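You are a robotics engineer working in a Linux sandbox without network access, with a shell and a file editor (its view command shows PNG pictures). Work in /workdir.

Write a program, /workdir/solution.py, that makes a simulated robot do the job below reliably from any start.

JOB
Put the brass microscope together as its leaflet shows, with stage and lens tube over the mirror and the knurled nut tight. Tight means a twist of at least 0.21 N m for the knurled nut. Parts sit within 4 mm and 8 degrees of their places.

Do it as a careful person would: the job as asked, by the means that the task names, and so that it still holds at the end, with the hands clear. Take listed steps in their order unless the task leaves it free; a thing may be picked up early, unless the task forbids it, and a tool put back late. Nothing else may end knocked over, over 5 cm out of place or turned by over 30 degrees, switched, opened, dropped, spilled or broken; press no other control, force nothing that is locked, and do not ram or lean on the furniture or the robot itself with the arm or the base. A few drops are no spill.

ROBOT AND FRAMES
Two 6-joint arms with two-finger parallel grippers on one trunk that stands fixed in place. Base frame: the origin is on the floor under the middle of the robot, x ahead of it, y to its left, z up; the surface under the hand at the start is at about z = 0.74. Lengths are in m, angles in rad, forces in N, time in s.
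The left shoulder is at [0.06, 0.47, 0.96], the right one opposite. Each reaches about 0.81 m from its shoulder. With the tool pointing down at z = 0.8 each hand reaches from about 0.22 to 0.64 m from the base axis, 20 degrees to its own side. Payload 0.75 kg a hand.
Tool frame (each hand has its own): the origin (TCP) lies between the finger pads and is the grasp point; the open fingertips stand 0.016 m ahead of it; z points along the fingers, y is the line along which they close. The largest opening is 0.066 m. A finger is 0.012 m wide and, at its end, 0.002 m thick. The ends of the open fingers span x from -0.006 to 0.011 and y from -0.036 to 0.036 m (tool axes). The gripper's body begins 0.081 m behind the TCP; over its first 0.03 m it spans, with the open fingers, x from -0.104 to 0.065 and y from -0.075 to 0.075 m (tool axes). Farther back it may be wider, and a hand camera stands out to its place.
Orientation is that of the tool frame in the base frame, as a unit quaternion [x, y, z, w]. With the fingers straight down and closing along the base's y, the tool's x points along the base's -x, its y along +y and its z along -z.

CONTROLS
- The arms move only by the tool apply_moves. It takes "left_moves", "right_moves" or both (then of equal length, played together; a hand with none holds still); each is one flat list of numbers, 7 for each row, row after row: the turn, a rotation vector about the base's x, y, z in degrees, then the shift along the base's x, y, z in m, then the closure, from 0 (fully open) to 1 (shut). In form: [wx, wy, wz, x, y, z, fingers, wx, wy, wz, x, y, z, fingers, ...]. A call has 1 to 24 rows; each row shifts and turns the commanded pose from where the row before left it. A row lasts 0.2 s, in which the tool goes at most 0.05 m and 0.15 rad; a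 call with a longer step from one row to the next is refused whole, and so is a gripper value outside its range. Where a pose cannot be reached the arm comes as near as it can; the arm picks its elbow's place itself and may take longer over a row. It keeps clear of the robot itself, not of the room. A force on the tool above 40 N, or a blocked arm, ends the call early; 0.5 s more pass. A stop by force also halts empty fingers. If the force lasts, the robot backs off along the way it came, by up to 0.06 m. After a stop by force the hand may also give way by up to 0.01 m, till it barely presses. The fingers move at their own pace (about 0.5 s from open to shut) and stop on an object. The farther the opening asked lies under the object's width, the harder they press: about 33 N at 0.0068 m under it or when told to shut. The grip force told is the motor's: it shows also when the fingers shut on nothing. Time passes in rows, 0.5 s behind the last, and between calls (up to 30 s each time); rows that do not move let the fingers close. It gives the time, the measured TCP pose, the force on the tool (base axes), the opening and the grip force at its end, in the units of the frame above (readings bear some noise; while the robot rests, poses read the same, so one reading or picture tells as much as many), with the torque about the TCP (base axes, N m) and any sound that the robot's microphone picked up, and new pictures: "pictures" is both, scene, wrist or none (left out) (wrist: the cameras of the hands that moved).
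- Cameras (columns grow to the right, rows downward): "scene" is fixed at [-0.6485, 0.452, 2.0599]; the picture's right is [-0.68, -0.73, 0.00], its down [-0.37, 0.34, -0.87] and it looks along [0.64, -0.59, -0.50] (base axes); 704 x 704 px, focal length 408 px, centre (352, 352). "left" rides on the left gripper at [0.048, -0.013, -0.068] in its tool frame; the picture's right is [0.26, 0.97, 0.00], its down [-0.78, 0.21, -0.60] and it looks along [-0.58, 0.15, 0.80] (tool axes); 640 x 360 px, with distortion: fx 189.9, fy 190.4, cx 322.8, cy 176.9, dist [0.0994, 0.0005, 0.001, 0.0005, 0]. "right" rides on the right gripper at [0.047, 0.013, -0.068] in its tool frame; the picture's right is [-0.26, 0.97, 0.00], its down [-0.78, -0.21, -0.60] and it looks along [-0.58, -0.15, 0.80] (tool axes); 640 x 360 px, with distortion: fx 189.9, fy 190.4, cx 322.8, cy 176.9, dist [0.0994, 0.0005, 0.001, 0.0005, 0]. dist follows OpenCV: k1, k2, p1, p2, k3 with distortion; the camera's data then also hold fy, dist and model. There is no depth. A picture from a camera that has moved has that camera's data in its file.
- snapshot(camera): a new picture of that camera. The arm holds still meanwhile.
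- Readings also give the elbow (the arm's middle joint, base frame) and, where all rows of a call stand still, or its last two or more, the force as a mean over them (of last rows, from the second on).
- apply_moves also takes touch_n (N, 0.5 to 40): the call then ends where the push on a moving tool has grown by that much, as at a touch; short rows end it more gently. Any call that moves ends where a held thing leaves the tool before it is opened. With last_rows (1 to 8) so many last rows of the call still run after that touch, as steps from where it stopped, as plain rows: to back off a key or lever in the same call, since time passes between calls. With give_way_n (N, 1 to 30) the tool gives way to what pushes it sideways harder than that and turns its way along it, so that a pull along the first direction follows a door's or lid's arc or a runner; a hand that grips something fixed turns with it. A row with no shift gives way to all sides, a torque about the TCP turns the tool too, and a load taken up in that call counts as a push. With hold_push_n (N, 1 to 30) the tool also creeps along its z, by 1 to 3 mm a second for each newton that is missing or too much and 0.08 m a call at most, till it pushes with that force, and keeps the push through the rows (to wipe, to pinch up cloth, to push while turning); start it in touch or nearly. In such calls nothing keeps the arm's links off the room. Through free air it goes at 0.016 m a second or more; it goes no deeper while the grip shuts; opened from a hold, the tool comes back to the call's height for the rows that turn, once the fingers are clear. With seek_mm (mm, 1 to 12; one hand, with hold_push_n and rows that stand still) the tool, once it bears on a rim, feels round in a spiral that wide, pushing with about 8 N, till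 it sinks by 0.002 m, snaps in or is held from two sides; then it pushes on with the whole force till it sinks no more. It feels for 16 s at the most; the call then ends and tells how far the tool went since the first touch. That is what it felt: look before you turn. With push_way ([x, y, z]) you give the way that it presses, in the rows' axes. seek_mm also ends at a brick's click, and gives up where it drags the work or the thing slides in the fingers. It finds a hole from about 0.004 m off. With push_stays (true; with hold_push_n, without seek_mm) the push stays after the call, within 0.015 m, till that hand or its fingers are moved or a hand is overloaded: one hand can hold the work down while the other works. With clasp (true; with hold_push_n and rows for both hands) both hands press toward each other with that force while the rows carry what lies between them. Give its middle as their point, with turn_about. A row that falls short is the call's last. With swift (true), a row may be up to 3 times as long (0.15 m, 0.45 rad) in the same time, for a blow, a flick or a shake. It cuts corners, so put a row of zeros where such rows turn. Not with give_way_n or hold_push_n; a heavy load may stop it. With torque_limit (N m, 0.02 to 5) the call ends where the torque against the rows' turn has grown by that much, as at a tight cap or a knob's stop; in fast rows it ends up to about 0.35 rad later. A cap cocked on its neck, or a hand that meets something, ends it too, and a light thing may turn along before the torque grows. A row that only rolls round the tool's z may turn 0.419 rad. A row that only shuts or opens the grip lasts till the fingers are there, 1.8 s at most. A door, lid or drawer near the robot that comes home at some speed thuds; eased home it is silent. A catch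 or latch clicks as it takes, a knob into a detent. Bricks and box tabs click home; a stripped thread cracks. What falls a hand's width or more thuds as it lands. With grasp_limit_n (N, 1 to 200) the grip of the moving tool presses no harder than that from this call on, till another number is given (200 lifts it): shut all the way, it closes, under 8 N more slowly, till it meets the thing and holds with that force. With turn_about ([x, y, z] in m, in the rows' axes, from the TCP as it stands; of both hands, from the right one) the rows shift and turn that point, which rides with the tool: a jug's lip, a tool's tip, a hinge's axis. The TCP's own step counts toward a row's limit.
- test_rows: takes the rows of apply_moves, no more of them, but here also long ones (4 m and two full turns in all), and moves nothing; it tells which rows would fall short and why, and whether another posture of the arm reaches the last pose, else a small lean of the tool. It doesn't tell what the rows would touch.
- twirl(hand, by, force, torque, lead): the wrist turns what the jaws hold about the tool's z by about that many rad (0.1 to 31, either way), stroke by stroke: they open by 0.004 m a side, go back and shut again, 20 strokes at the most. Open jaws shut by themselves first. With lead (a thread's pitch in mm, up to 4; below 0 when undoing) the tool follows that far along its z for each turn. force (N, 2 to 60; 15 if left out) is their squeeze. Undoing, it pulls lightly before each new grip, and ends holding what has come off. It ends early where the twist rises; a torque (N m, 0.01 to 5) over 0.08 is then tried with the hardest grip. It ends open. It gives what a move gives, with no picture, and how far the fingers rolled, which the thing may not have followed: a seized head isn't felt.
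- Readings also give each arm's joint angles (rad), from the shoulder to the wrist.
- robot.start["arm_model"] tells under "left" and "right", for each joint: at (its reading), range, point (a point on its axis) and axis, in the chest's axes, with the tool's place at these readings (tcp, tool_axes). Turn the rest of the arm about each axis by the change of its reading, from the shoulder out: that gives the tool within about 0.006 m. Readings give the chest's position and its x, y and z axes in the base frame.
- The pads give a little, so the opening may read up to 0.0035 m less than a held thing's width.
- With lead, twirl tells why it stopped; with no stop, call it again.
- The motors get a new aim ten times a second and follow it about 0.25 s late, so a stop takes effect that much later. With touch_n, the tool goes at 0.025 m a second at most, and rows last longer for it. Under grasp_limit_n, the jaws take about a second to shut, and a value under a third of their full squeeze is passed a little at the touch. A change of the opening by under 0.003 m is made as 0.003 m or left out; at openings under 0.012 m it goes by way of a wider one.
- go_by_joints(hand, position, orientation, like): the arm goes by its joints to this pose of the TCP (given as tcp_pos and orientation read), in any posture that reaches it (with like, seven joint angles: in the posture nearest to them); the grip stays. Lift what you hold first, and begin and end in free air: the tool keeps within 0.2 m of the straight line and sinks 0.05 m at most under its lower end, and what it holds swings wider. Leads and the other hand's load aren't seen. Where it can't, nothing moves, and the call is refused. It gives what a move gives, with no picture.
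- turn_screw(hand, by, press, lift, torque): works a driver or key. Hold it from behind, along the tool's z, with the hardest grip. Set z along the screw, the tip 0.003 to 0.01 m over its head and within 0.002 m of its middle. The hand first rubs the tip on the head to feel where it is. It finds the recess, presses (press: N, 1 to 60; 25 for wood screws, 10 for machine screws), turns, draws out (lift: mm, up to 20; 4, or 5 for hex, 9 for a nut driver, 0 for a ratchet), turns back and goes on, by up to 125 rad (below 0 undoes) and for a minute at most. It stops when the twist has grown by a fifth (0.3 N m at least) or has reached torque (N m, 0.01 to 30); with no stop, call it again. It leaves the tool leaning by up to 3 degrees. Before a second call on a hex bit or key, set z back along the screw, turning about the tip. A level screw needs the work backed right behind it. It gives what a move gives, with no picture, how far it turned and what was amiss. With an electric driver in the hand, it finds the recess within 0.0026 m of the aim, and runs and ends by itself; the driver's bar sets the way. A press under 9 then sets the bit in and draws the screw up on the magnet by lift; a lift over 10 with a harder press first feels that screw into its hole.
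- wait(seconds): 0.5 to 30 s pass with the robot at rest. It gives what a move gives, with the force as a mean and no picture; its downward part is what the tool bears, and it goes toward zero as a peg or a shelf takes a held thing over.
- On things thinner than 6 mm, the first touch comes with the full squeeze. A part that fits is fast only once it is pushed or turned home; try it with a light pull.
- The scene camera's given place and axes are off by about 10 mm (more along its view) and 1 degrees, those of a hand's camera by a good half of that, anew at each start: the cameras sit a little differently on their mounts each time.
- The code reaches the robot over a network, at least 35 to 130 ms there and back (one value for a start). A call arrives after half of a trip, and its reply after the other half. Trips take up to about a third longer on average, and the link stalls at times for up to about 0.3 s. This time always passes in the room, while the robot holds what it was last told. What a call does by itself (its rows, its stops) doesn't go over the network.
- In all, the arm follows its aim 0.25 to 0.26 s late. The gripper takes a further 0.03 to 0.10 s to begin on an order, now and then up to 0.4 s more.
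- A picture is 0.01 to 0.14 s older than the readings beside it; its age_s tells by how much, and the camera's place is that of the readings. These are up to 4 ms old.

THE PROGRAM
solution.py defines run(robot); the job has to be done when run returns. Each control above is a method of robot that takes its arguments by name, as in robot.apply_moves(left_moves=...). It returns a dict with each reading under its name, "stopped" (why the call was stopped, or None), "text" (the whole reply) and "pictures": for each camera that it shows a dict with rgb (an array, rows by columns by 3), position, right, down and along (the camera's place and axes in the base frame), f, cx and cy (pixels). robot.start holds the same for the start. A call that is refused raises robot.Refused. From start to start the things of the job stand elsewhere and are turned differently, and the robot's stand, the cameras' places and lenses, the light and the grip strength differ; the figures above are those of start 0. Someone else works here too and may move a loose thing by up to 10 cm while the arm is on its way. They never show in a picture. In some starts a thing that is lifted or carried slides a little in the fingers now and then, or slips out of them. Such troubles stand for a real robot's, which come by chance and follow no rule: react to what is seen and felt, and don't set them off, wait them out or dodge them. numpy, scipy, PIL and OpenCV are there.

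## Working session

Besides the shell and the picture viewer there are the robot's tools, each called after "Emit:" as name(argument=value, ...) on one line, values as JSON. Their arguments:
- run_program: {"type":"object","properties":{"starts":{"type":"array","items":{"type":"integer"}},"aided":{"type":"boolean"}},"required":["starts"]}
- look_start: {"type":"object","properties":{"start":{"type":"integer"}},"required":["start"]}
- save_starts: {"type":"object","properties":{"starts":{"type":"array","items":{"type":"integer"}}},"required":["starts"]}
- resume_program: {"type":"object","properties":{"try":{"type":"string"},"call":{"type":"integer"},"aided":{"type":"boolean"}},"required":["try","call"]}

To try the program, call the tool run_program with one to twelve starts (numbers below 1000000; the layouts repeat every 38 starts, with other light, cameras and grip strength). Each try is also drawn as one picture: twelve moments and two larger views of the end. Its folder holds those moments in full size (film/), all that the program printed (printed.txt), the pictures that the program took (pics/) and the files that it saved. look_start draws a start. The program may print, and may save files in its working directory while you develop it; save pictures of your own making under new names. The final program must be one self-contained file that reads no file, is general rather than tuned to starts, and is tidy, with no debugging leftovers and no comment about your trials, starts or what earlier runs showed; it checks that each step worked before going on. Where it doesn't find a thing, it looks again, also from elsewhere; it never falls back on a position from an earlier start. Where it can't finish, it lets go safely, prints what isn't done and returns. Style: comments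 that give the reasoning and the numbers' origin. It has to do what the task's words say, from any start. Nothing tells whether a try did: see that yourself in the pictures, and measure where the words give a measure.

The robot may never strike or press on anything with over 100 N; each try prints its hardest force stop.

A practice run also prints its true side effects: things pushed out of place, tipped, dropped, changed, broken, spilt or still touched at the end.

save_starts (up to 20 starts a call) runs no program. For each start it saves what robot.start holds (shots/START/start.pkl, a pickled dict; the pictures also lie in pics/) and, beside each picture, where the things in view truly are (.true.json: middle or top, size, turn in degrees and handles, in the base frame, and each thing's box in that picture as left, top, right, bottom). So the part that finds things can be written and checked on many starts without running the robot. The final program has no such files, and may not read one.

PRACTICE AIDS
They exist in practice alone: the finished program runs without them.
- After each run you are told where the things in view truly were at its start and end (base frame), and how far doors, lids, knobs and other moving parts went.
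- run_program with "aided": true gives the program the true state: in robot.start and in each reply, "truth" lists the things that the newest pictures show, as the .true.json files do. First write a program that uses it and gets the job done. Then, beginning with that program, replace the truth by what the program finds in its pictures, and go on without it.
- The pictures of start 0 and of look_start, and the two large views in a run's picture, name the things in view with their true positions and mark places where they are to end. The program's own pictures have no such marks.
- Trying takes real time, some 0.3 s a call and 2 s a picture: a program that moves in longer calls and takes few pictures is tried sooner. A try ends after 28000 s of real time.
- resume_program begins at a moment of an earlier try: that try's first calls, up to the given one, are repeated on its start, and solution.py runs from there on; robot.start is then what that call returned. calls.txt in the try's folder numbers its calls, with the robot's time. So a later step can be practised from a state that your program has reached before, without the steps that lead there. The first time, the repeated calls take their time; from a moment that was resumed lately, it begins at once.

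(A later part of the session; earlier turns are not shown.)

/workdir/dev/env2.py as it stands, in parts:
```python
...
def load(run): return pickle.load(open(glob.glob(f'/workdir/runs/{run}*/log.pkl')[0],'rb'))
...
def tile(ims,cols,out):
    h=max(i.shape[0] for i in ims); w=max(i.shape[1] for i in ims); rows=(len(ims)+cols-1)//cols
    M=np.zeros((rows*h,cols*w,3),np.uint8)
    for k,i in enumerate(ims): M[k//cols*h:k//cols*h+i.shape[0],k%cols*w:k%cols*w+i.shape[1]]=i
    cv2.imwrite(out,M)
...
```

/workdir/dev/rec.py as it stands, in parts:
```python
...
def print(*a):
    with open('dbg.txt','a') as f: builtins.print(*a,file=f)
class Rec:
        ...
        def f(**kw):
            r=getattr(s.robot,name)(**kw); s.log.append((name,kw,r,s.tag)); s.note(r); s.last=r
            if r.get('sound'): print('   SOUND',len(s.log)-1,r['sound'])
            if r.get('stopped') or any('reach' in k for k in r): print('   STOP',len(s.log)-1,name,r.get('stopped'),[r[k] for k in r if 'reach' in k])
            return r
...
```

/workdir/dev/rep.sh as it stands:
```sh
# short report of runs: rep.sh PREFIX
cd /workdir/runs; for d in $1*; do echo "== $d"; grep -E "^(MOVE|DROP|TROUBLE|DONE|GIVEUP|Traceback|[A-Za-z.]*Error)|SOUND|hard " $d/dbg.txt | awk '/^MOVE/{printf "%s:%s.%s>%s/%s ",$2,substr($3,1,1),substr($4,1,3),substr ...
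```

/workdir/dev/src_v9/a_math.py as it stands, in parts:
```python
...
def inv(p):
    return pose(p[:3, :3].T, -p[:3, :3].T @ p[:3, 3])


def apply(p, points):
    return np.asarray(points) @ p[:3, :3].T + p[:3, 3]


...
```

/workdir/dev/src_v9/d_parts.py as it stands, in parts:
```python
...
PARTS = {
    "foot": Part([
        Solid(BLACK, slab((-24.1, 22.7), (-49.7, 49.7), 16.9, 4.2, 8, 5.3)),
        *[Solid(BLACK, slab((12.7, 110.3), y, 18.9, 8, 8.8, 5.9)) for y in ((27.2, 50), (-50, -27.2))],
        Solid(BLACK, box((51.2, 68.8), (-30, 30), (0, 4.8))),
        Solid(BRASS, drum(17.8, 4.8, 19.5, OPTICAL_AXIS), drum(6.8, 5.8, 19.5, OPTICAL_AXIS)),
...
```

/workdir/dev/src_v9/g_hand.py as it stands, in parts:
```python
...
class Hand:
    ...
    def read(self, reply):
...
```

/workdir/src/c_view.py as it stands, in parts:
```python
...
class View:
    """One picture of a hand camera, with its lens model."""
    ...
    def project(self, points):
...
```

```bash
cd /workdir; sh dev/rep.sh 033; for d in runs/033*; do echo $d; grep -E "mirror turn|STOP" $d/dbg.txt | cut -c1-200; done
```

```text
== 033_start16
42:l.foo>t/25 85:r.mir>s/15 127:l.sta>s/15 186:r.col>s/20 249:l.arm>s/5 297:r.nut>s/20 
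  TROUBLE 321 the nut slipped out of the fingers [nut [0.356, -0.109, 0.747] 82 t0]
334:r.nut>s/20 658:l.tub>s/35 
  TROUBLE 745 the tube didn't go in

  TROUBLE 752 the tube no longer shows where it was [tube [0.339, 0.023, 0.936] -16 t2]
794:l.tub>s/85 852:r.eye>s/25 
  TROUBLE 926 the eyepiece didn't go in
932:r.eye>s/19 
  TROUBLE 985 the eyepiece didn't go in
991:r.eye>s/19 
  TROUBLE 1039 the eyepiece didn't go in
1045:r.eye>s/21 1080:l.eye>s/5 
  TROUBLE 1117 the mirror isn't where it was [mirror [0.337, 0.025, 0.77] -80 t0]
1139:r.mir>b/45 
  TROUBLE 1141 the right hand was stopped: stopped in row 24 (right hand): the force on the tool passed its limit at 47 N (the readings are from after the stop); the commanded pose is now the measured one
1141:r.mir>b/45 
  TROUBLE 1170 the fingers didn't get round the mirror [mirror [0.332, 0.03, 0.77] -85 t0]

  TROUBLE 1181 the right hand was stopped: stopped in row 5 (right hand): the arm was blocked (hand on something outside); the commanded pose is now the measured one

  TROUBLE 1373 the mirror stays turned

  DONE 1559 cpu 126.38585958499999
== 033_start17
41:l.foo>t/5 83:r.mir>s/20 
  TROUBLE 86 the mirror isn't where it was [mirror [0.414, -0.053, 0.784] -81 t0]
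99:r.mir>s/20 145:l.sta>s/0 201:l.col>s/20 259:l.arm>s/25 307:r.nut>s/40 682:l.tub>s/0 734:l.eye>s/30 
  TROUBLE 736 the eyepiece isn't where it was [eyepiece [0.589, 0.098, 0.752] -12 t77]
749:l.eye>t/12 791:l.eye>s/35 
  TROUBLE 841 the eyepiece isn't where it was [eyepiece [0.288, 0.052, 0.756] -53 t180]
855:r.eye>t/45 894:r.eye>s/45 
  DONE 955 cpu 109.00402649600001
== 033_start18
42:l.foo>t/15 84:r.mir>s/15 
  TROUBLE 87 the mirror isn't where it was [mirror [0.52, -0.106, 0.784] -73 t0]
101:r.mir>s/15 146:l.sta>s/0 201:l.col>s/25 255:l.arm>s/5 303:l.nut>s/0 
  TROUBLE 305 the nut isn't where it was [nut [0.34, 0.193, 0.747] -124 t0]
319:l.nut>s/0 675:r.tub>s/15 735:l.eye>s/15 
  DONE 787 cpu 76.869691364
== 033_start21
43:l.foo>t/45 85:r.mir>s/25 
  TROUBLE 93 the mirror isn't where it was [mirror [0.394, -0.185, 0.784] -75 t0]
113:r.mir>s/25 169:l.sta>s/0 231:l.eye>t/25 267:l.col>s/15 320:r.arm>t/0 355:l.arm>s/5 409:l.nut>s/15 
  TROUBLE 411 the nut isn't where it was [nut [0.338, 0.025, 0.747] 167 t0]
425:l.nut>s/0 768:r.tub>s/35 825:l.eye>s/5 
  DONE 883 cpu 84.69918910499999
== 033_start28
43:l.foo>t/30 95:r.mir>s/20 
  TROUBLE 153 the mirror has missed its place
163:r.mir>s/22 186:l.mir>s/20 
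  TROUBLE 195 the mirror isn't where it was [mirror [0.344, 0.08, 0.77] -46 t0]
215:l.mir>s/20 241:l.sta>s/0 304:l.col>s/30 356:l.arm>s/0 417:l.nut>s/5 866:l.tub>s/10 918:r.eye>s/35 
  DONE 975 cpu 81.085225199
== 033_start29
42:l.foo>t/20 86:r.mir>s/25 133:l.sta>s/5 191:r.col>s/40 267:l.arm>s/5 317:l.nut>s/5 659:l.tub>s/20 712:r.eye>s/30 
  TROUBLE 758 the mirror no longer shows where it was [mirror [0.392, 0.074, 0.77] -77 t0]
772:l.mir>b/50 
  TROUBLE 777 the left hand was stopped: stopped in row 4 (left hand): the force on the tool passed its limit at 40 N (the readings are from after the stop); the commanded pose is now the measured one
783:l.mir>b/50 
  TROUBLE 803 the left hand was stopped: stopped in row 2 (left hand): the force on the tool passed its limit at 40 N (the readings are from after the stop); the commanded pose is now the measured one
809:l.mir>b/50 
  TROUBLE 816 the left hand was stopped: stopped in row 1 (left hand): the force on the tool passed its limit at 42 N (the readings are from after the stop); the commanded pose is now the measured one

  TROUBLE 822 the mirror no longer shows where it was [mirror [0.392, 0.074, 0.77] -77 t0]

  DONE 877 cpu 140.104411734
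== 033_start30
41:l.mir>s/20 93:l.sta>s/5 152:l.col>s/0 205:l.arm>s/5 262:r.nut>t/30 297:l.nut>s/0 723:l.eye>t/20 760:l.tub>s/20 812:l.eye>s/3 
  TROUBLE 868 the mirror no longer shows where it was [mirror [0.455, 0.199, 0.77] -101 t0]

  DONE 896 cpu 96.64407912600001
== 033_start31
43:l.foo>t/25 89:r.mir>s/15 137:l.sta>s/0 198:r.col>s/20 253:l.arm>t/15 294:l.arm>s/0 
  TROUBLE 310 the arm slipped out of the fingers [arm [0.497, 0.191, 0.752] -54 t0]
330:l.arm>s/0 376:r.nut>s/20 752:r.tub>s/20 802:r.eye>s/15 
  TROUBLE 855 the mirror isn't where it was [mirror [0.339, 0.042, 0.77] -86 t0]

  TROUBLE 1051 the mirror stays turned

  TROUBLE 1057 the mirror no longer shows where it was [mirror [0.339, 0.042, 0.77] -71 t0]

  TROUBLE 1063 the left arm didn't reach a pose on its way
1077:r.mir>s/55 
  TROUBLE 1100 the right hand was stopped: stopped in row 2 (right hand): the force on the tool passed its limit at 40 N (the readings are from after the stop); the commanded pose is now the measured one
1110:r.mir>s/55 
  TROUBLE 1139 the fingers missed the mirror [mirror [0.335, 0.05, 0.77] -77 t0]
1163:l.mir>s/60 
  TROUBLE 1168 the left hand was stopped: stopped in row 3 (left hand): the force on the tool passed its limit at 40 N (the readings are from after the stop); the commanded pose is now the measured one

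  TROUBLE 1174 the mirror no longer shows where it was [mirror [0.332, 0.054, 0.77] -81 t0]

  DONE 1330 cpu 173.677641537
== 033_start33
42:r.sta>t/0 81:l.foo>t/25 127:r.mir>s/15 
  TROUBLE 203 the mirror didn't go in
209:r.mir>s/17 233:r.sta>s/5 295:l.col>s/10 349:l.arm>s/10 395:r.nut>s/20 
  TROUBLE 623 the fingers didn't get round the nut
746:r.tub>s/0 813:r.eye>s/25 
  DONE 872 cpu 65.758259724
== 033_start34
67:l.foo>t/5 103:r.mir>s/20 153:l.sta>s/0 212:l.col>s/10 289:l.arm>s/5 339:l.nut>s/0 706:l.tub>s/10 754:l.eye>s/35 
  DONE 846 cpu 69.234684953
== 033_start35
42:l.foo>t/20 84:l.foo>t/0 122:l.foo>t/5 152:r.mir>s/30 201:l.sta>s/10 259:l.col>s/5 317:l.arm>s/30 388:l.nut>s/45 
  TROUBLE 463 the nut didn't go in
469:l.nut>s/45 
  TROUBLE 520 the nut didn't go in
526:l.nut>s/45 
  TROUBLE 577 the nut didn't go in
583:l.nut>s/45 982:l.tub>s/10 1041:l.eye>s/10 
  DONE 1099 cpu 91.053043195
== 033_start37
45:l.foo>t/25 83:l.foo>t/0 115:l.tub>t/0 148:r.mir>s/40 194:l.sta>s/0 251:l.col>s/40 304:l.arm>t/25 344:l.arm>s/5 410:l.nut>s/20 767:l.tub>s/0 821:l.eye>s/5 
  DONE 871 cpu 118.510149865
runs/033_start16
   STOP 320 apply_moves stopped in row 7 (right hand): the held thing left the tool; the commanded pose is now the measured one []
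   STOP 1140 apply_moves stopped in row 24 (right hand): the force on the tool passed its limit at 47 N (the readings are from after the stop); the commanded pose is now the measured one []
   STOP 1180 apply_moves stopped in row 5 (right hand): the arm was blocked (hand on something outside); the commanded pose is now the measured one []
   mirror turn 1211 right -7.3 [mirror [0.329, 0.037, 0.77] -89 t0] [foot [0.346, 0.037, 0.814] -87 t0]
   mirror turn 1237 right -7.3 [mirror [0.329, 0.037, 0.77] -84 t0] [foot [0.346, 0.037, 0.814] -87 t0]
   mirror turn 1271 right -7.3 [mirror [0.329, 0.036, 0.77] -80 t0] [foot [0.346, 0.037, 0.814] -87 t0]
   mirror turn 1305 right -7.3 [mirror [0.329, 0.037, 0.77] -80 t0] [foot [0.346, 0.037, 0.814] -87 t0]
   mirror turn 1339 right -7.4 [mirror [0.329, 0.036, 0.77] -81 t0] [foot [0.346, 0.037, 0.814] -87 t0]
   mirror turn 1396 right 5.1 [mirror [0.329, 0.037, 0.77] -71 t0] [foot [0.346, 0.037, 0.814] -87 t0]
   mirror turn 1421 right 5.1 [mirror [0.329, 0.037, 0.77] -85 t0] [foot [0.346, 0.037, 0.814] -87 t0]
   mirror turn 1456 right 5.1 [mirror [0.329, 0.037, 0.77] -88 t0] [foot [0.346, 0.037, 0.814] -87 t0]
   mirror turn 1490 right 5.1 [mirror [0.329, 0.036, 0.77] -89 t0] [foot [0.346, 0.037, 0.814] -87 t0]
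   mirror turn 1524 right 5.1 [mirror [0.329, 0.037, 0.77] -94 t0] [foot [0.346, 0.037, 0.814] -87 t0]
runs/033_start17
runs/033_start18
   mirror turn 787 right -2.0 [mirror [0.35, 0.014, 0.77] -60 t0] [foot [0.365, 0.023, 0.814] -61 t0]
runs/033_start21
   mirror turn 883 left 1.3 [mirror [0.407, 0.092, 0.77] -58 t0] [foot [0.422, 0.101, 0.814] -59 t0]
runs/033_start28
   mirror turn 975 left -2.3 [mirror [0.345, 0.083, 0.77] -89 t0] [foot [0.362, 0.084, 0.814] -87 t0]
runs/033_start29
   STOP 776 apply_moves stopped in row 4 (left hand): the force on the tool passed its limit at 40 N (the readings are from after the stop); the commanded pose is now the measured one []
   STOP 802 apply_moves stopped in row 2 (left hand): the force on the tool passed its limit at 40 N (the readings are from after the stop); the commanded pose is now the measured one []
   STOP 815 apply_moves stopped in row 1 (left hand): the force on the tool passed its limit at 42 N (the readings are from after the stop); the commanded pose is now the measured one []
   mirror turn 877 left -2.9 [mirror [0.392, 0.074, 0.77] -77 t0] [foot [0.409, 0.078, 0.814] -75 t0]
runs/033_start30
   mirror turn 896 left 0.2 [mirror [0.455, 0.199, 0.77] -101 t0] [foot [0.472, 0.195, 0.814] -101 t0]
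runs/033_start31
   STOP 309 apply_moves stopped in row 3 (left hand): the held thing left the tool; the commanded pose is now the measured one []
   mirror turn 890 right 10.4 [mirror [0.339, 0.042, 0.77] -86 t0] [foot [0.356, 0.042, 0.814] -88 t0]
   mirror turn 924 right -7.5 [mirror [0.339, 0.041, 0.77] -90 t0] [foot [0.356, 0.042, 0.814] -88 t0]
   mirror turn 949 right -7.8 [mirror [0.339, 0.042, 0.77] -83 t0] [foot [0.356, 0.042, 0.814] -88 t0]
   mirror turn 983 right -7.8 [mirror [0.339, 0.042, 0.77] -79 t0] [foot [0.356, 0.042, 0.814] -88 t0]
   mirror turn 1017 right -7.8 [mirror [0.339, 0.042, 0.77] -76 t0] [foot [0.356, 0.042, 0.814] -88 t0]
   STOP 1062 apply_moves None ['row 4 (row 4: the arm is stretched; short by 0.02 m and 0.105 rad)']
   STOP 1099 apply_moves stopped in row 2 (right hand): the force on the tool passed its limit at 40 N (the readings are from after the stop); the commanded pose is now the measured one []
   STOP 1167 apply_moves stopped in row 3 (left hand): the force on the tool passed its limit at 40 N (the readings are from after the stop); the commanded pose is now the measured one []
   mirror turn 1229 left 17.2 [mirror [0.332, 0.054, 0.77] -81 t0] [foot [0.349, 0.051, 0.814] -98 t0]
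   mirror turn 1264 left 8.7 [mirror [0.332, 0.054, 0.77] -92 t0] [foot [0.349, 0.051, 0.814] -98 t0]
   mirror turn 1295 left -6.9 [mirror [0.332, 0.053, 0.77] -106 t0] [foot [0.349, 0.051, 0.814] -98 t0]
   mirror turn 1330 left 0.2 [mirror [0.332, 0.054, 0.77] -97 t0] [foot [0.349, 0.051, 0.814] -98 t0]
runs/033_start33
   mirror turn 872 left -1.7 [mirror [0.309, -0.025, 0.77] -92 t0] [foot [0.326, -0.025, 0.814] -91 t0]
runs/033_start34
   mirror turn 814 left -5.1 [mirror [0.388, 0.082, 0.77] -79 t0] [foot [0.405, 0.087, 0.814] -75 t0]
   mirror turn 846 left -0.6 [mirror [0.388, 0.082, 0.77] -75 t0] [foot [0.405, 0.087, 0.814] -75 t0]
runs/033_start35
runs/033_start37
```

```bash
cd /workdir; cat dev/over.py; export OMP_NUM_THREADS=1; python3 - <<'E'
import pickle,glob
for run,lo,hi in (('033_start17',83,87),('033_start18',84,88),('033_start21',85,94),('033_start16',1080,1240),('033_start29',712,760),('033_start31',802,925),('033_start30',812,900)):
    F=pickle.load(open(f'runs/{run}/fits.pkl','rb'))
    print(run,' '.join(f"{f[0]}{f[1][0]}:{f[5]:.2f}/{len(f[3])}/{f[6]:.0f}{'*' if f[7] else ''}" for f in F if f[2]=='mirror' and lo<=f[0]<=hi))
E
grep -A12 "TROUBLE 1117" runs/033_start16/dbg.txt | cut -c1-150;  grep -A8 "TROUBLE 758" runs/033_start29/dbg.txt | cut -c1-150; grep -A8 "TROUBLE 855" runs/033_start31/dbg.txt | cut -c1-150
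```

```text
# usage: over.py out cols scale x0 y0 x1 y1 run:call[r] ...   (fitted outline points: green hit, red miss)
exec(open('/workdir/dev/env2.py').read())
out,cols,scale=sys.argv[1],int(sys.argv[2]),float(sys.argv[3]); x0,y0,x1,y1=map(int,sys.argv[4:8]); ims=[]; cache={}
for a in sys.argv[8:]:
    run,a=a.split(':')
    if run not in cache: cache={run:(load(run),pickle.load(open(glob.glob(f'/workdir/runs/{run}*/fits.pkl')[0],'rb')))}
    L,F=cache[run]
    raw=a.endswith('r'); i=int(a.rstrip('r'))
    while not L[i][2].get('pictures'): i-=1
    for side,p in L[i][2]['pictures'].items():
        im=cv2.resize(p['rgb'][y0:y1,x0:x1,::-1],None,fx=scale,fy=scale,interpolation=cv2.INTER_CUBIC if scale>=1 else cv2.INTER_AREA); last={}
        for n,s,name,px,hit,score,sur,extra in F:
            if n==i and s==side and not extra: last[name]=(px,hit,score)
        for name,(px,hit,score) in last.items():
            if not raw:
                for (u,v),h in zip(px,hit): cv2.circle(im,(int((u-x0+.5)*scale),int((v-y0+.5)*scale)),1 if scale>1.1 else 0,(0,255,0) if h>0.4 else (0,0,255),-1)
        cv2.putText(im,f'{run[-3:]} {i} {side[0]} {L[i][3]} '+' '.join(f'{n[:3]} {v[2]:.2f}' for n,v in last.items()),(3,14),0,0.45,(0,255,255),1); ims.append(im)
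tile(ims,cols,out)
033_start17 85r:0.53/342/6 85r:0.53/347/4*
033_start18 86r:0.51/327/4 86r:0.52/325/2*
033_start21 87r:0.56/345/3 87r:0.60/330/4* 92r:0.53/421/1 92r:0.58/377/5*
033_start16 1106l:0.80/24/0 1108l:0.83/27/0 1114r:0.47/204/2 1116r:0.55/106/3 1116r:0.50/108/2* 1138l:0.60/32/0 1138l:0.87/37/0 1142r:0.19/248/1 1142r:0.35/279/8* 1155r:0.39/277/22 1155r:0.38/186/2* 1195l:0.60/35/0 1195l:0.83/33/1 1195l:0.86/13/1 1198l:0.95/12/0 1200l:0.91/32/0 1207r:0.46/206/2 1210r:0.64/130/7 1210r:0.55/110/3* 1218r:0.70/59/3 1236r:0.41/57/0 1236r:0.41/55/1*
033_start29 715r:0.36/80/2 720r:0.30/89/2 725r:0.31/89/3 731r:0.32/85/1
033_start31 844l:0.78/20/0 846l:0.84/19/1 848l:0.38/21/1 852r:0.35/194/3 854r:0.32/199/3 854r:0.30/197/8* 875l:0.76/30/0 875l:0.72/26/0 875l:0.62/20/1 878l:0.78/23/0 880l:0.84/21/0 883l:0.78/23/0 887r:0.33/191/6 889r:0.32/201/3 889r:0.33/107/5* 896r:0.59/160/4 923r:0.63/121/8 923r:0.66/122/3*
033_start30 862l:0.89/23/0 865l:0.37/31/0 881l:0.81/35/0 881l:0.49/20/0 881l:0.41/35/0 884l:0.75/36/1 887l:0.48/18/0 889l:0.69/31/0 892l:0.85/198/15 895l:0.79/181/3
TROUBLE 1117 the mirror isn't where it was [mirror [0.337, 0.025, 0.77] -80 t0]
    cand 4 foot 0.89 [396.21  36.78 740.  ] [0. 0. 1.] -167 0
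    cand 4 foot 0.89 [396.2   36.79 740.  ] [0. 0. 1.] -167 0
    cand 4 foot 0.89 [396.19  36.78 740.  ] [0. 0. 1.] -167 0
    cand 4 foot 0.56 [312.68  17.88 740.  ] [0. 0. 1.] 13 0
    cand 4 mirror 0.75 [338.81  23.57 745.12] [-0.01  0.01  1.  ] 13 0.01
    cand 4 mirror 0.71 [339.31  23.76 744.88] [-0.01 -0.    1.  ] 25 0.05
    cand 4 mirror 0.62 [337.57  23.47 745.63] [ 0. -0.  1.] 1 0.01
    cand 4 mirror 0.55 [335.84  28.63 744.44] [-0.02  0.01  1.  ] 132 0.1
    cand 4 mirror 0.51 [338.33  23.26 745.15] [-0.01  0.    1.  ] -15 0
    cand 4 mirror 0.49 [337.25  26.45 744.63] [-0.03  0.01  1.  ] 116 0.07
MOVE 1139 right mirror block lean 45 [  -0.33   -0.14 -109.57  113.41 -158.02   14.67]
   STOP 1140 apply_moves stopped in row 24 (right hand): the force on the tool passed its limit at 47 N (the readings are from after the stop); the co
TROUBLE 758 the mirror no longer shows where it was [mirror [0.392, 0.074, 0.77] -77 t0]
    cand 4 foot 0.89 [455.02  86.46 740.  ] [0. 0. 1.] -165 0
    cand 4 foot 0.89 [455.02  86.45 740.  ] [0. 0. 1.] -165 0
    cand 4 foot 0.89 [455.01  86.45 740.  ] [0. 0. 1.] -165 0
    cand 4 foot 0.54 [372.19  64.03 740.  ] [0. 0. 1.] 15 0
    cand 4 mirror 0.62 [395.85  74.48 744.59] [-0.03  0.01  1.  ] 142 0.07
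    cand 4 mirror 0.62 [394.7   73.77 745.86] [-0.01  0.01  1.  ] 145 0.06
    cand 4 mirror 0.56 [399.08  70.33 746.44] [-0.01  0.01  1.  ] 46 0.03
    cand 4 mirror 0.62 [395.85  74.48 744.59] [-0.03  0.01  1.  ] 142 0.07
TROUBLE 855 the mirror isn't where it was [mirror [0.339, 0.042, 0.77] -86 t0]
    cand 4 foot 0.87 [394.74  44.75 740.  ] [0. 0. 1.] -177 0
    cand 4 foot 0.86 [394.77  44.78 740.  ] [0. 0. 1.] -177 0
    cand 4 foot 0.51 [308.98  40.27 740.  ] [0. 0. 1.] 3 0
    cand 4 mirror 0.71 [336.34  42.87 745.57] [0.   0.01 1.  ] -167 0.05
    cand 4 mirror 0.52 [349.08  61.72 740.  ] [0. 0. 1.] 115 0.02
INSPECT 884 mir [ 0.29  0.06 10.45 -1.76 -1.48 -0.61]
 sta [ 0.07  0.95  0.25  0.41 -0.67  1.07]
 col [ 0.89  2.01 60.05  0.15  0.49  0.51]
```

```bash
cd /workdir; export OMP_NUM_THREADS=1; cat > dev/zoom.py <<'E'
# usage: zoom.py out cols name half scale run:call ...  (crop round a part; raw above, fitted outline below)
exec(open('/workdir/dev/env2.py').read())
out,cols,name,half,scale=sys.argv[1],int(sys.argv[2]),sys.argv[3],int(sys.argv[4]),float(sys.argv[5]); ims=[]; cache={}
for a in sys.argv[6:]:
    run,i=a.split(':'); i=int(i)
    if run not in cache: cache={run:(load(run),*[pickle.load(open(glob.glob(f'/workdir/runs/{run}*/{f}.pkl')[0],'rb')) for f in ('fits','states')])}
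    L,F,S=cache[run]
    while not L[i][2].get('pictures'): i-=1
    for side,p in L[i][2]['pictures'].items():
        P=[s[3] for s in S if s[0]==i][0]; v=View(p); c=v.project(apply(inv(P[side+' camera'])@P[name],PARTS[name].body.middle))
        im=cv2.resize(cv2.getRectSubPix(p['rgb'][...,::-1].copy(),(2*half,2*half),tuple(c)),None,fx=scale,fy=scale,interpolation=cv2.INTER_CUBIC)
        im=np.uint8(255*(im/255)**0.75); raw=im.copy(); fs=[f for f in F if f[0]==i and f[2]==name and not f[7]]
        for q,h in zip(*fs[0][3:5]) if fs else (): cv2.circle(im,tuple(np.int32((q-c+half)*scale)),1,(0,255,0) if h>0.4 else (0,0,255),-1)
        cv2.putText(raw,f'{run[-2:]} {i}{side[0]} '+(f'{fs[0][5]:.2f}' if fs else ''),(3,14),0,0.45,(0,255,255),1); ims.append(np.vstack([raw,im]))
tile(ims,cols,out)
E
python3 dev/zoom.py /tmp/o.png 6 mirror 45 2.7 033_start17:85 033_start18:86 033_start21:92 033_start16:1114 033_start16:1116 033_start16:1210 033_start16:1236 033_start29:720 033_start31:852 033_start31:854 033_start31:889 033_start31:923
```

```text
(no output)
```

View /tmp/o.png

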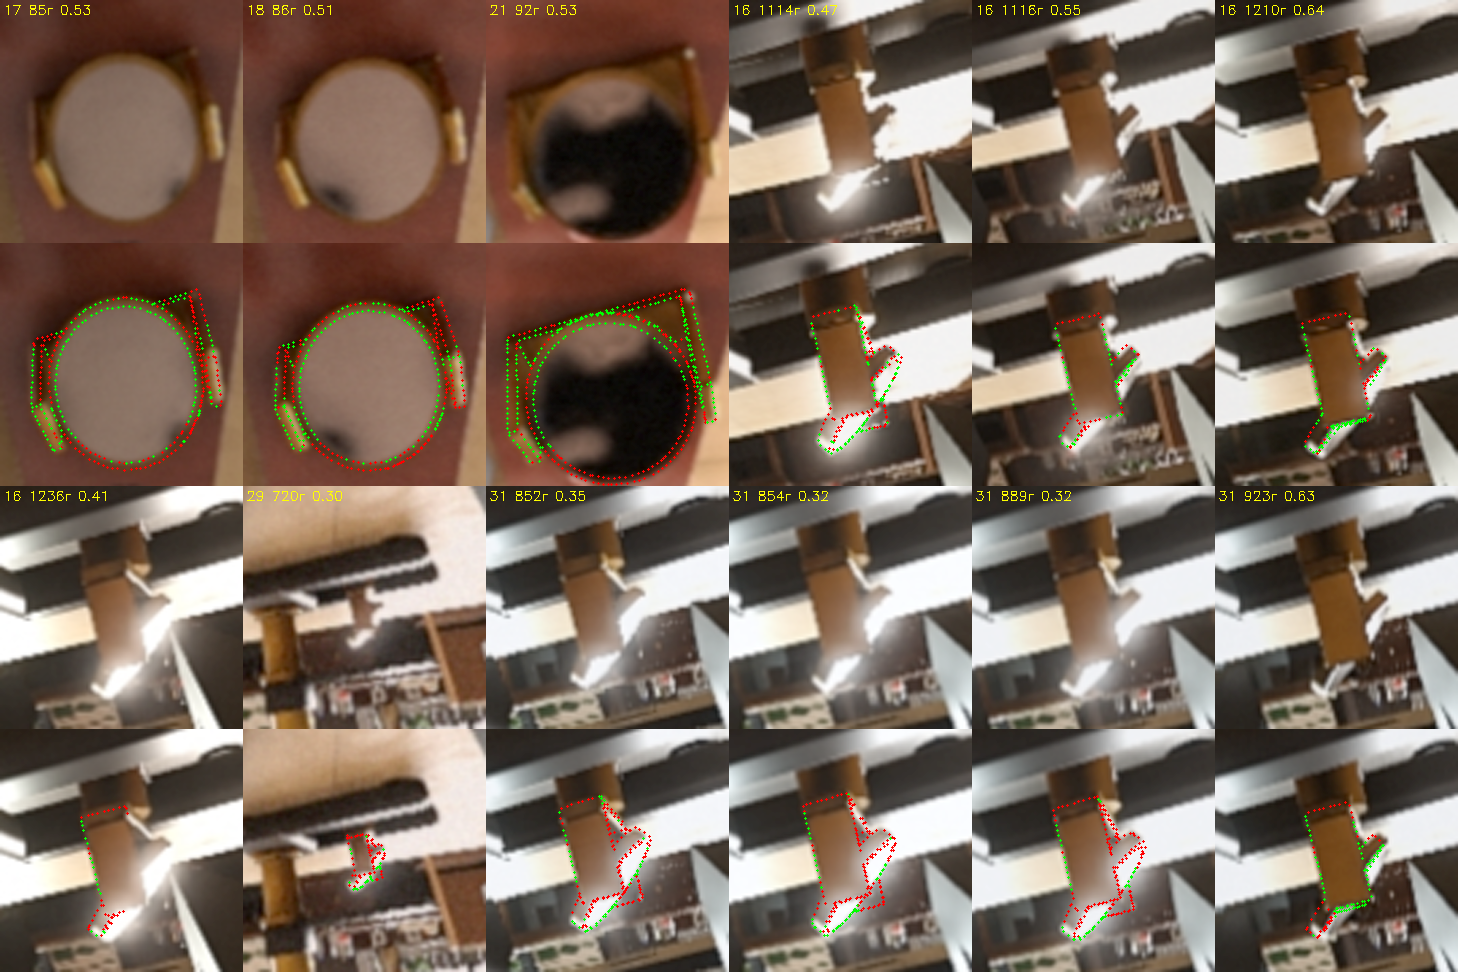

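```bash
cd /workdir; export OMP_NUM_THREADS=1; cat dev/myaw.py; python3 dev/myaw.py 033 2>&1 | cut -c1-400; python3 dev/myaw.py 029 2>&1 | cut -c1-400
```

```text
# myaw.py PREFIX: true mirror yaw relative to the foot, whenever it changes
exec(open('/workdir/dev/env2.py').read())
for d in sorted(glob.glob(f'/workdir/runs/{sys.argv[1]}*/log.pkl')):
    L=pickle.load(open(d,'rb')); T={}; last=None; out=[]
    for i,e in enumerate(L):
        now={t['name']:t for t in e[2].get('truth',[])}; T.update(now)
        if TN['mirror'] in now and TN['foot'] in now and abs(T[TN['mirror']]['centre'][2]-0.77)<0.002:
            y=round(wrap((T[TN['mirror']]['yaw']-T[TN['foot']]['yaw'])*DEG)/DEG)
            if last is None or abs(y-last)>1: out.append(f'{i}{e[3][:3]}:{y}'); last=y
    print(d.split('/')[-2],' '.join(out),flush=True)
033_start16 117mir:-2 1223squ:3 1257squ:1 1260squ:7 1283squ:9 1286squ:11 1291squ:8 1317squ:16 1324squ:12 1326squ:10 1327squ:7 1351squ:17 1407squ:2 1441squ:-1 1502squ:-3 1510squ:-6 1538squ:-4 1540squ:-2 1542squ:-4 1549squ:-18 1550squ:-24
033_start17 134mir:0
033_start18 136mir:0
033_start21 159mir:1
033_start28 175mir:44 227mir:36 228mir:26 229mir:17 230mir:7 231mir:-2
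033_start29 123mir:-3
033_start30 82mir:1
033_start31 127mir:2 905squ:0 907squ:-2 935squ:5 966squ:9 1003squ:11 1030squ:20 1037squ:17 1242squ:-2 1250squ:0 1251squ:5 1276squ:-8 1308squ:-4 1314squ:-2 1316squ:1
033_start33 223mir:-1
033_start34 143mir:-1 281col:-4 826squ:-1
033_start35 191mir:2
033_start37 184mir:2
029_start0 120mir:-1 200col:-9
029_start11 145mir:2 147mir:0
029_start15 181mir:-1 464tig:-7
029_start16 155mir:-1
029_start18 157mir:-1
029_start19 155mir:0
029_start20 138mir:0
029_start21 160mir:0
029_start32 237mir:0
029_start7 114mir:1
029_start8 119mir:1 126mir:-1
```

```bash
cd /workdir; cat dev/mirror_test.py; cat dev/ins.py; cat dev/calls.py; cat dev/track.py
```

```text
def run(robot):
    import traceback
    R=Rec(robot); job=Job(R); R.states=[]; b=job.belief
    fit0=job.fit
    def fit(view,name,*a):
        f=fit0(view,name,*a)
        if f.count>0: R.fits.append((len(R.log)-1,view.side,name,f.outline.pixels.astype(np.float32),f.hits.astype(np.float32),f.score,f.surprise,bool(a)))
        return f
    job.fit=fit
    try:
        for h in job.hands.values():
            for k in range(3):
                if TN['foot'] in R.T: break
                R.snapshot(camera='scene')
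        job.stand('foot',true_pose('foot',R.T[TN['foot']]),1*DEG,2*MM)
        if TN['block'] in R.T: job.stand('block',true_pose('block',R.T[TN['block']]))
        for n in ORDER:
            b.add(n,'foot',PARTS[n].seat@shift(z=-THREAD*(n=='nut')),np.zeros((6,6))); b.loosen(n,spread(1*DEG,1*MM))
        for h in job.hands.values():
            v=job.tour(h,apply(b.place('foot'),(0.04,0,0)),6); job.review(v); print([job.register(x) for x in v]); b.set_joints(h.side,h.joints)
        print('inspect',job.inspect(),R.true('mirror'),R.true('foot'))
        job.finish()
    except Exception: print(traceback.format_exc()); builtins.print('CRASH')
    finally: R.save()
# ins.py PREFIX: how each insertion went
import sys,glob,re,numpy as np
TR={'mirror':13.5,'stage':84.8,'column':66.8,'arm':32.7,'nut':7.5,'tube':56.4,'eyepiece':20.6}
out=[]
for d in sorted(sum([glob.glob(f'/workdir/runs/{p}*') for p in sys.argv[1:]],[])):
    cur=None
    for l in open(d+'/dbg.txt'):
        w=l.split()
        if l.startswith('MOVE'): cur=dict(run=d.split('/')[-1],name=w[3],side=w[2][0],lean=w[6],steps=[],at=w[1]); out.append(cur) if w[4]=='seat' else 0
        m=re.match(r'\s{6}(\d+) (\d+) \[([^\]]*)\]',l)
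        if m and cur: cur['steps'].append((int(m[2]),*map(float,m[3].split())))
for c in sorted(out,key=lambda c:c['name']):
    s=np.array(c['steps'])
    if not len(s): continue
    h=s[:,3]-TR[c['name']]; st=s[:,0]>0
    print(c['name'][:3],c['run'][:3]+'_'+c['run'][9:],c['side'],c['lean'],'n',len(s),'stalls',int(s[:,0].max()),'@%.0f'%s[s[:,0].argmax(),3] if st.any() else '', '|',' '.join('%.1f/%.0f'%(np.hypot(*r[1:3]),hh) for r,hh in zip(s[:5],h)))
exec(open('/workdir/dev/env2.py').read())
L=load(sys.argv[1]); a,b=int(sys.argv[2]),int(sys.argv[3])
for h in SIDES:
    C=None
    for i,e,rows,q in commands(L,h):
        if rows: C=rows[-1]
        if not a<=i<=b or not rows: continue
        r=e[2]; T=ARMS[h].tool(q)
        print(h[0],i,len(rows),'p',(T[:3,3]*1000).round(1),'q',q.round(2),'lead',(difference(T,ARMS[h].tool(C))*U).round(1),'F',np.round(r[h+'_ft_force'],0),'tw %.2f'%(T[:3,2]@r[h+'_ft_torque']),'gap %.1f'%(r[h+'_finger_gap']*1000),'P' if r.get('pictures') else '',r.get('stopped') or '',r.get('sound') or r.get('sounds') or '')
# track.py run name [name..]: true yaw/centre changes and the believed heading
exec(open('/workdir/dev/env2.py').read())
run=sys.argv[1]; L=load(run); S={s[0]:s for s in pickle.load(open(glob.glob(f'/workdir/runs/{run}*/states.pkl')[0],'rb'))}
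T={}; last=None
for i,e in enumerate(L):
    T.update({t['name']:t for t in e[2].get('truth',[])})
    if i not in S: continue
    cur=[]; txt=''
    for n in sys.argv[2:]:
        t=T.get(TN[n]); p=S[i][3].get(n)
        if t is None or p is None: continue
        cur+= [t['yaw'],heading(p)/DEG+90,*np.multiply(t['centre'],500)]
        txt+=f" | {n} {t['centre']} yaw {t['yaw']:.0f} t{t['tilt']} bel {wrap(heading(p)+np.pi/2)/DEG:.1f}{'*' if n in S[i][5] else ''}"
    if last is None or len(last)!=len(cur) or np.abs(np.subtract(cur,last)).max()>1.9: print(i,e[3],S[i][1][0],txt); last=cur
```

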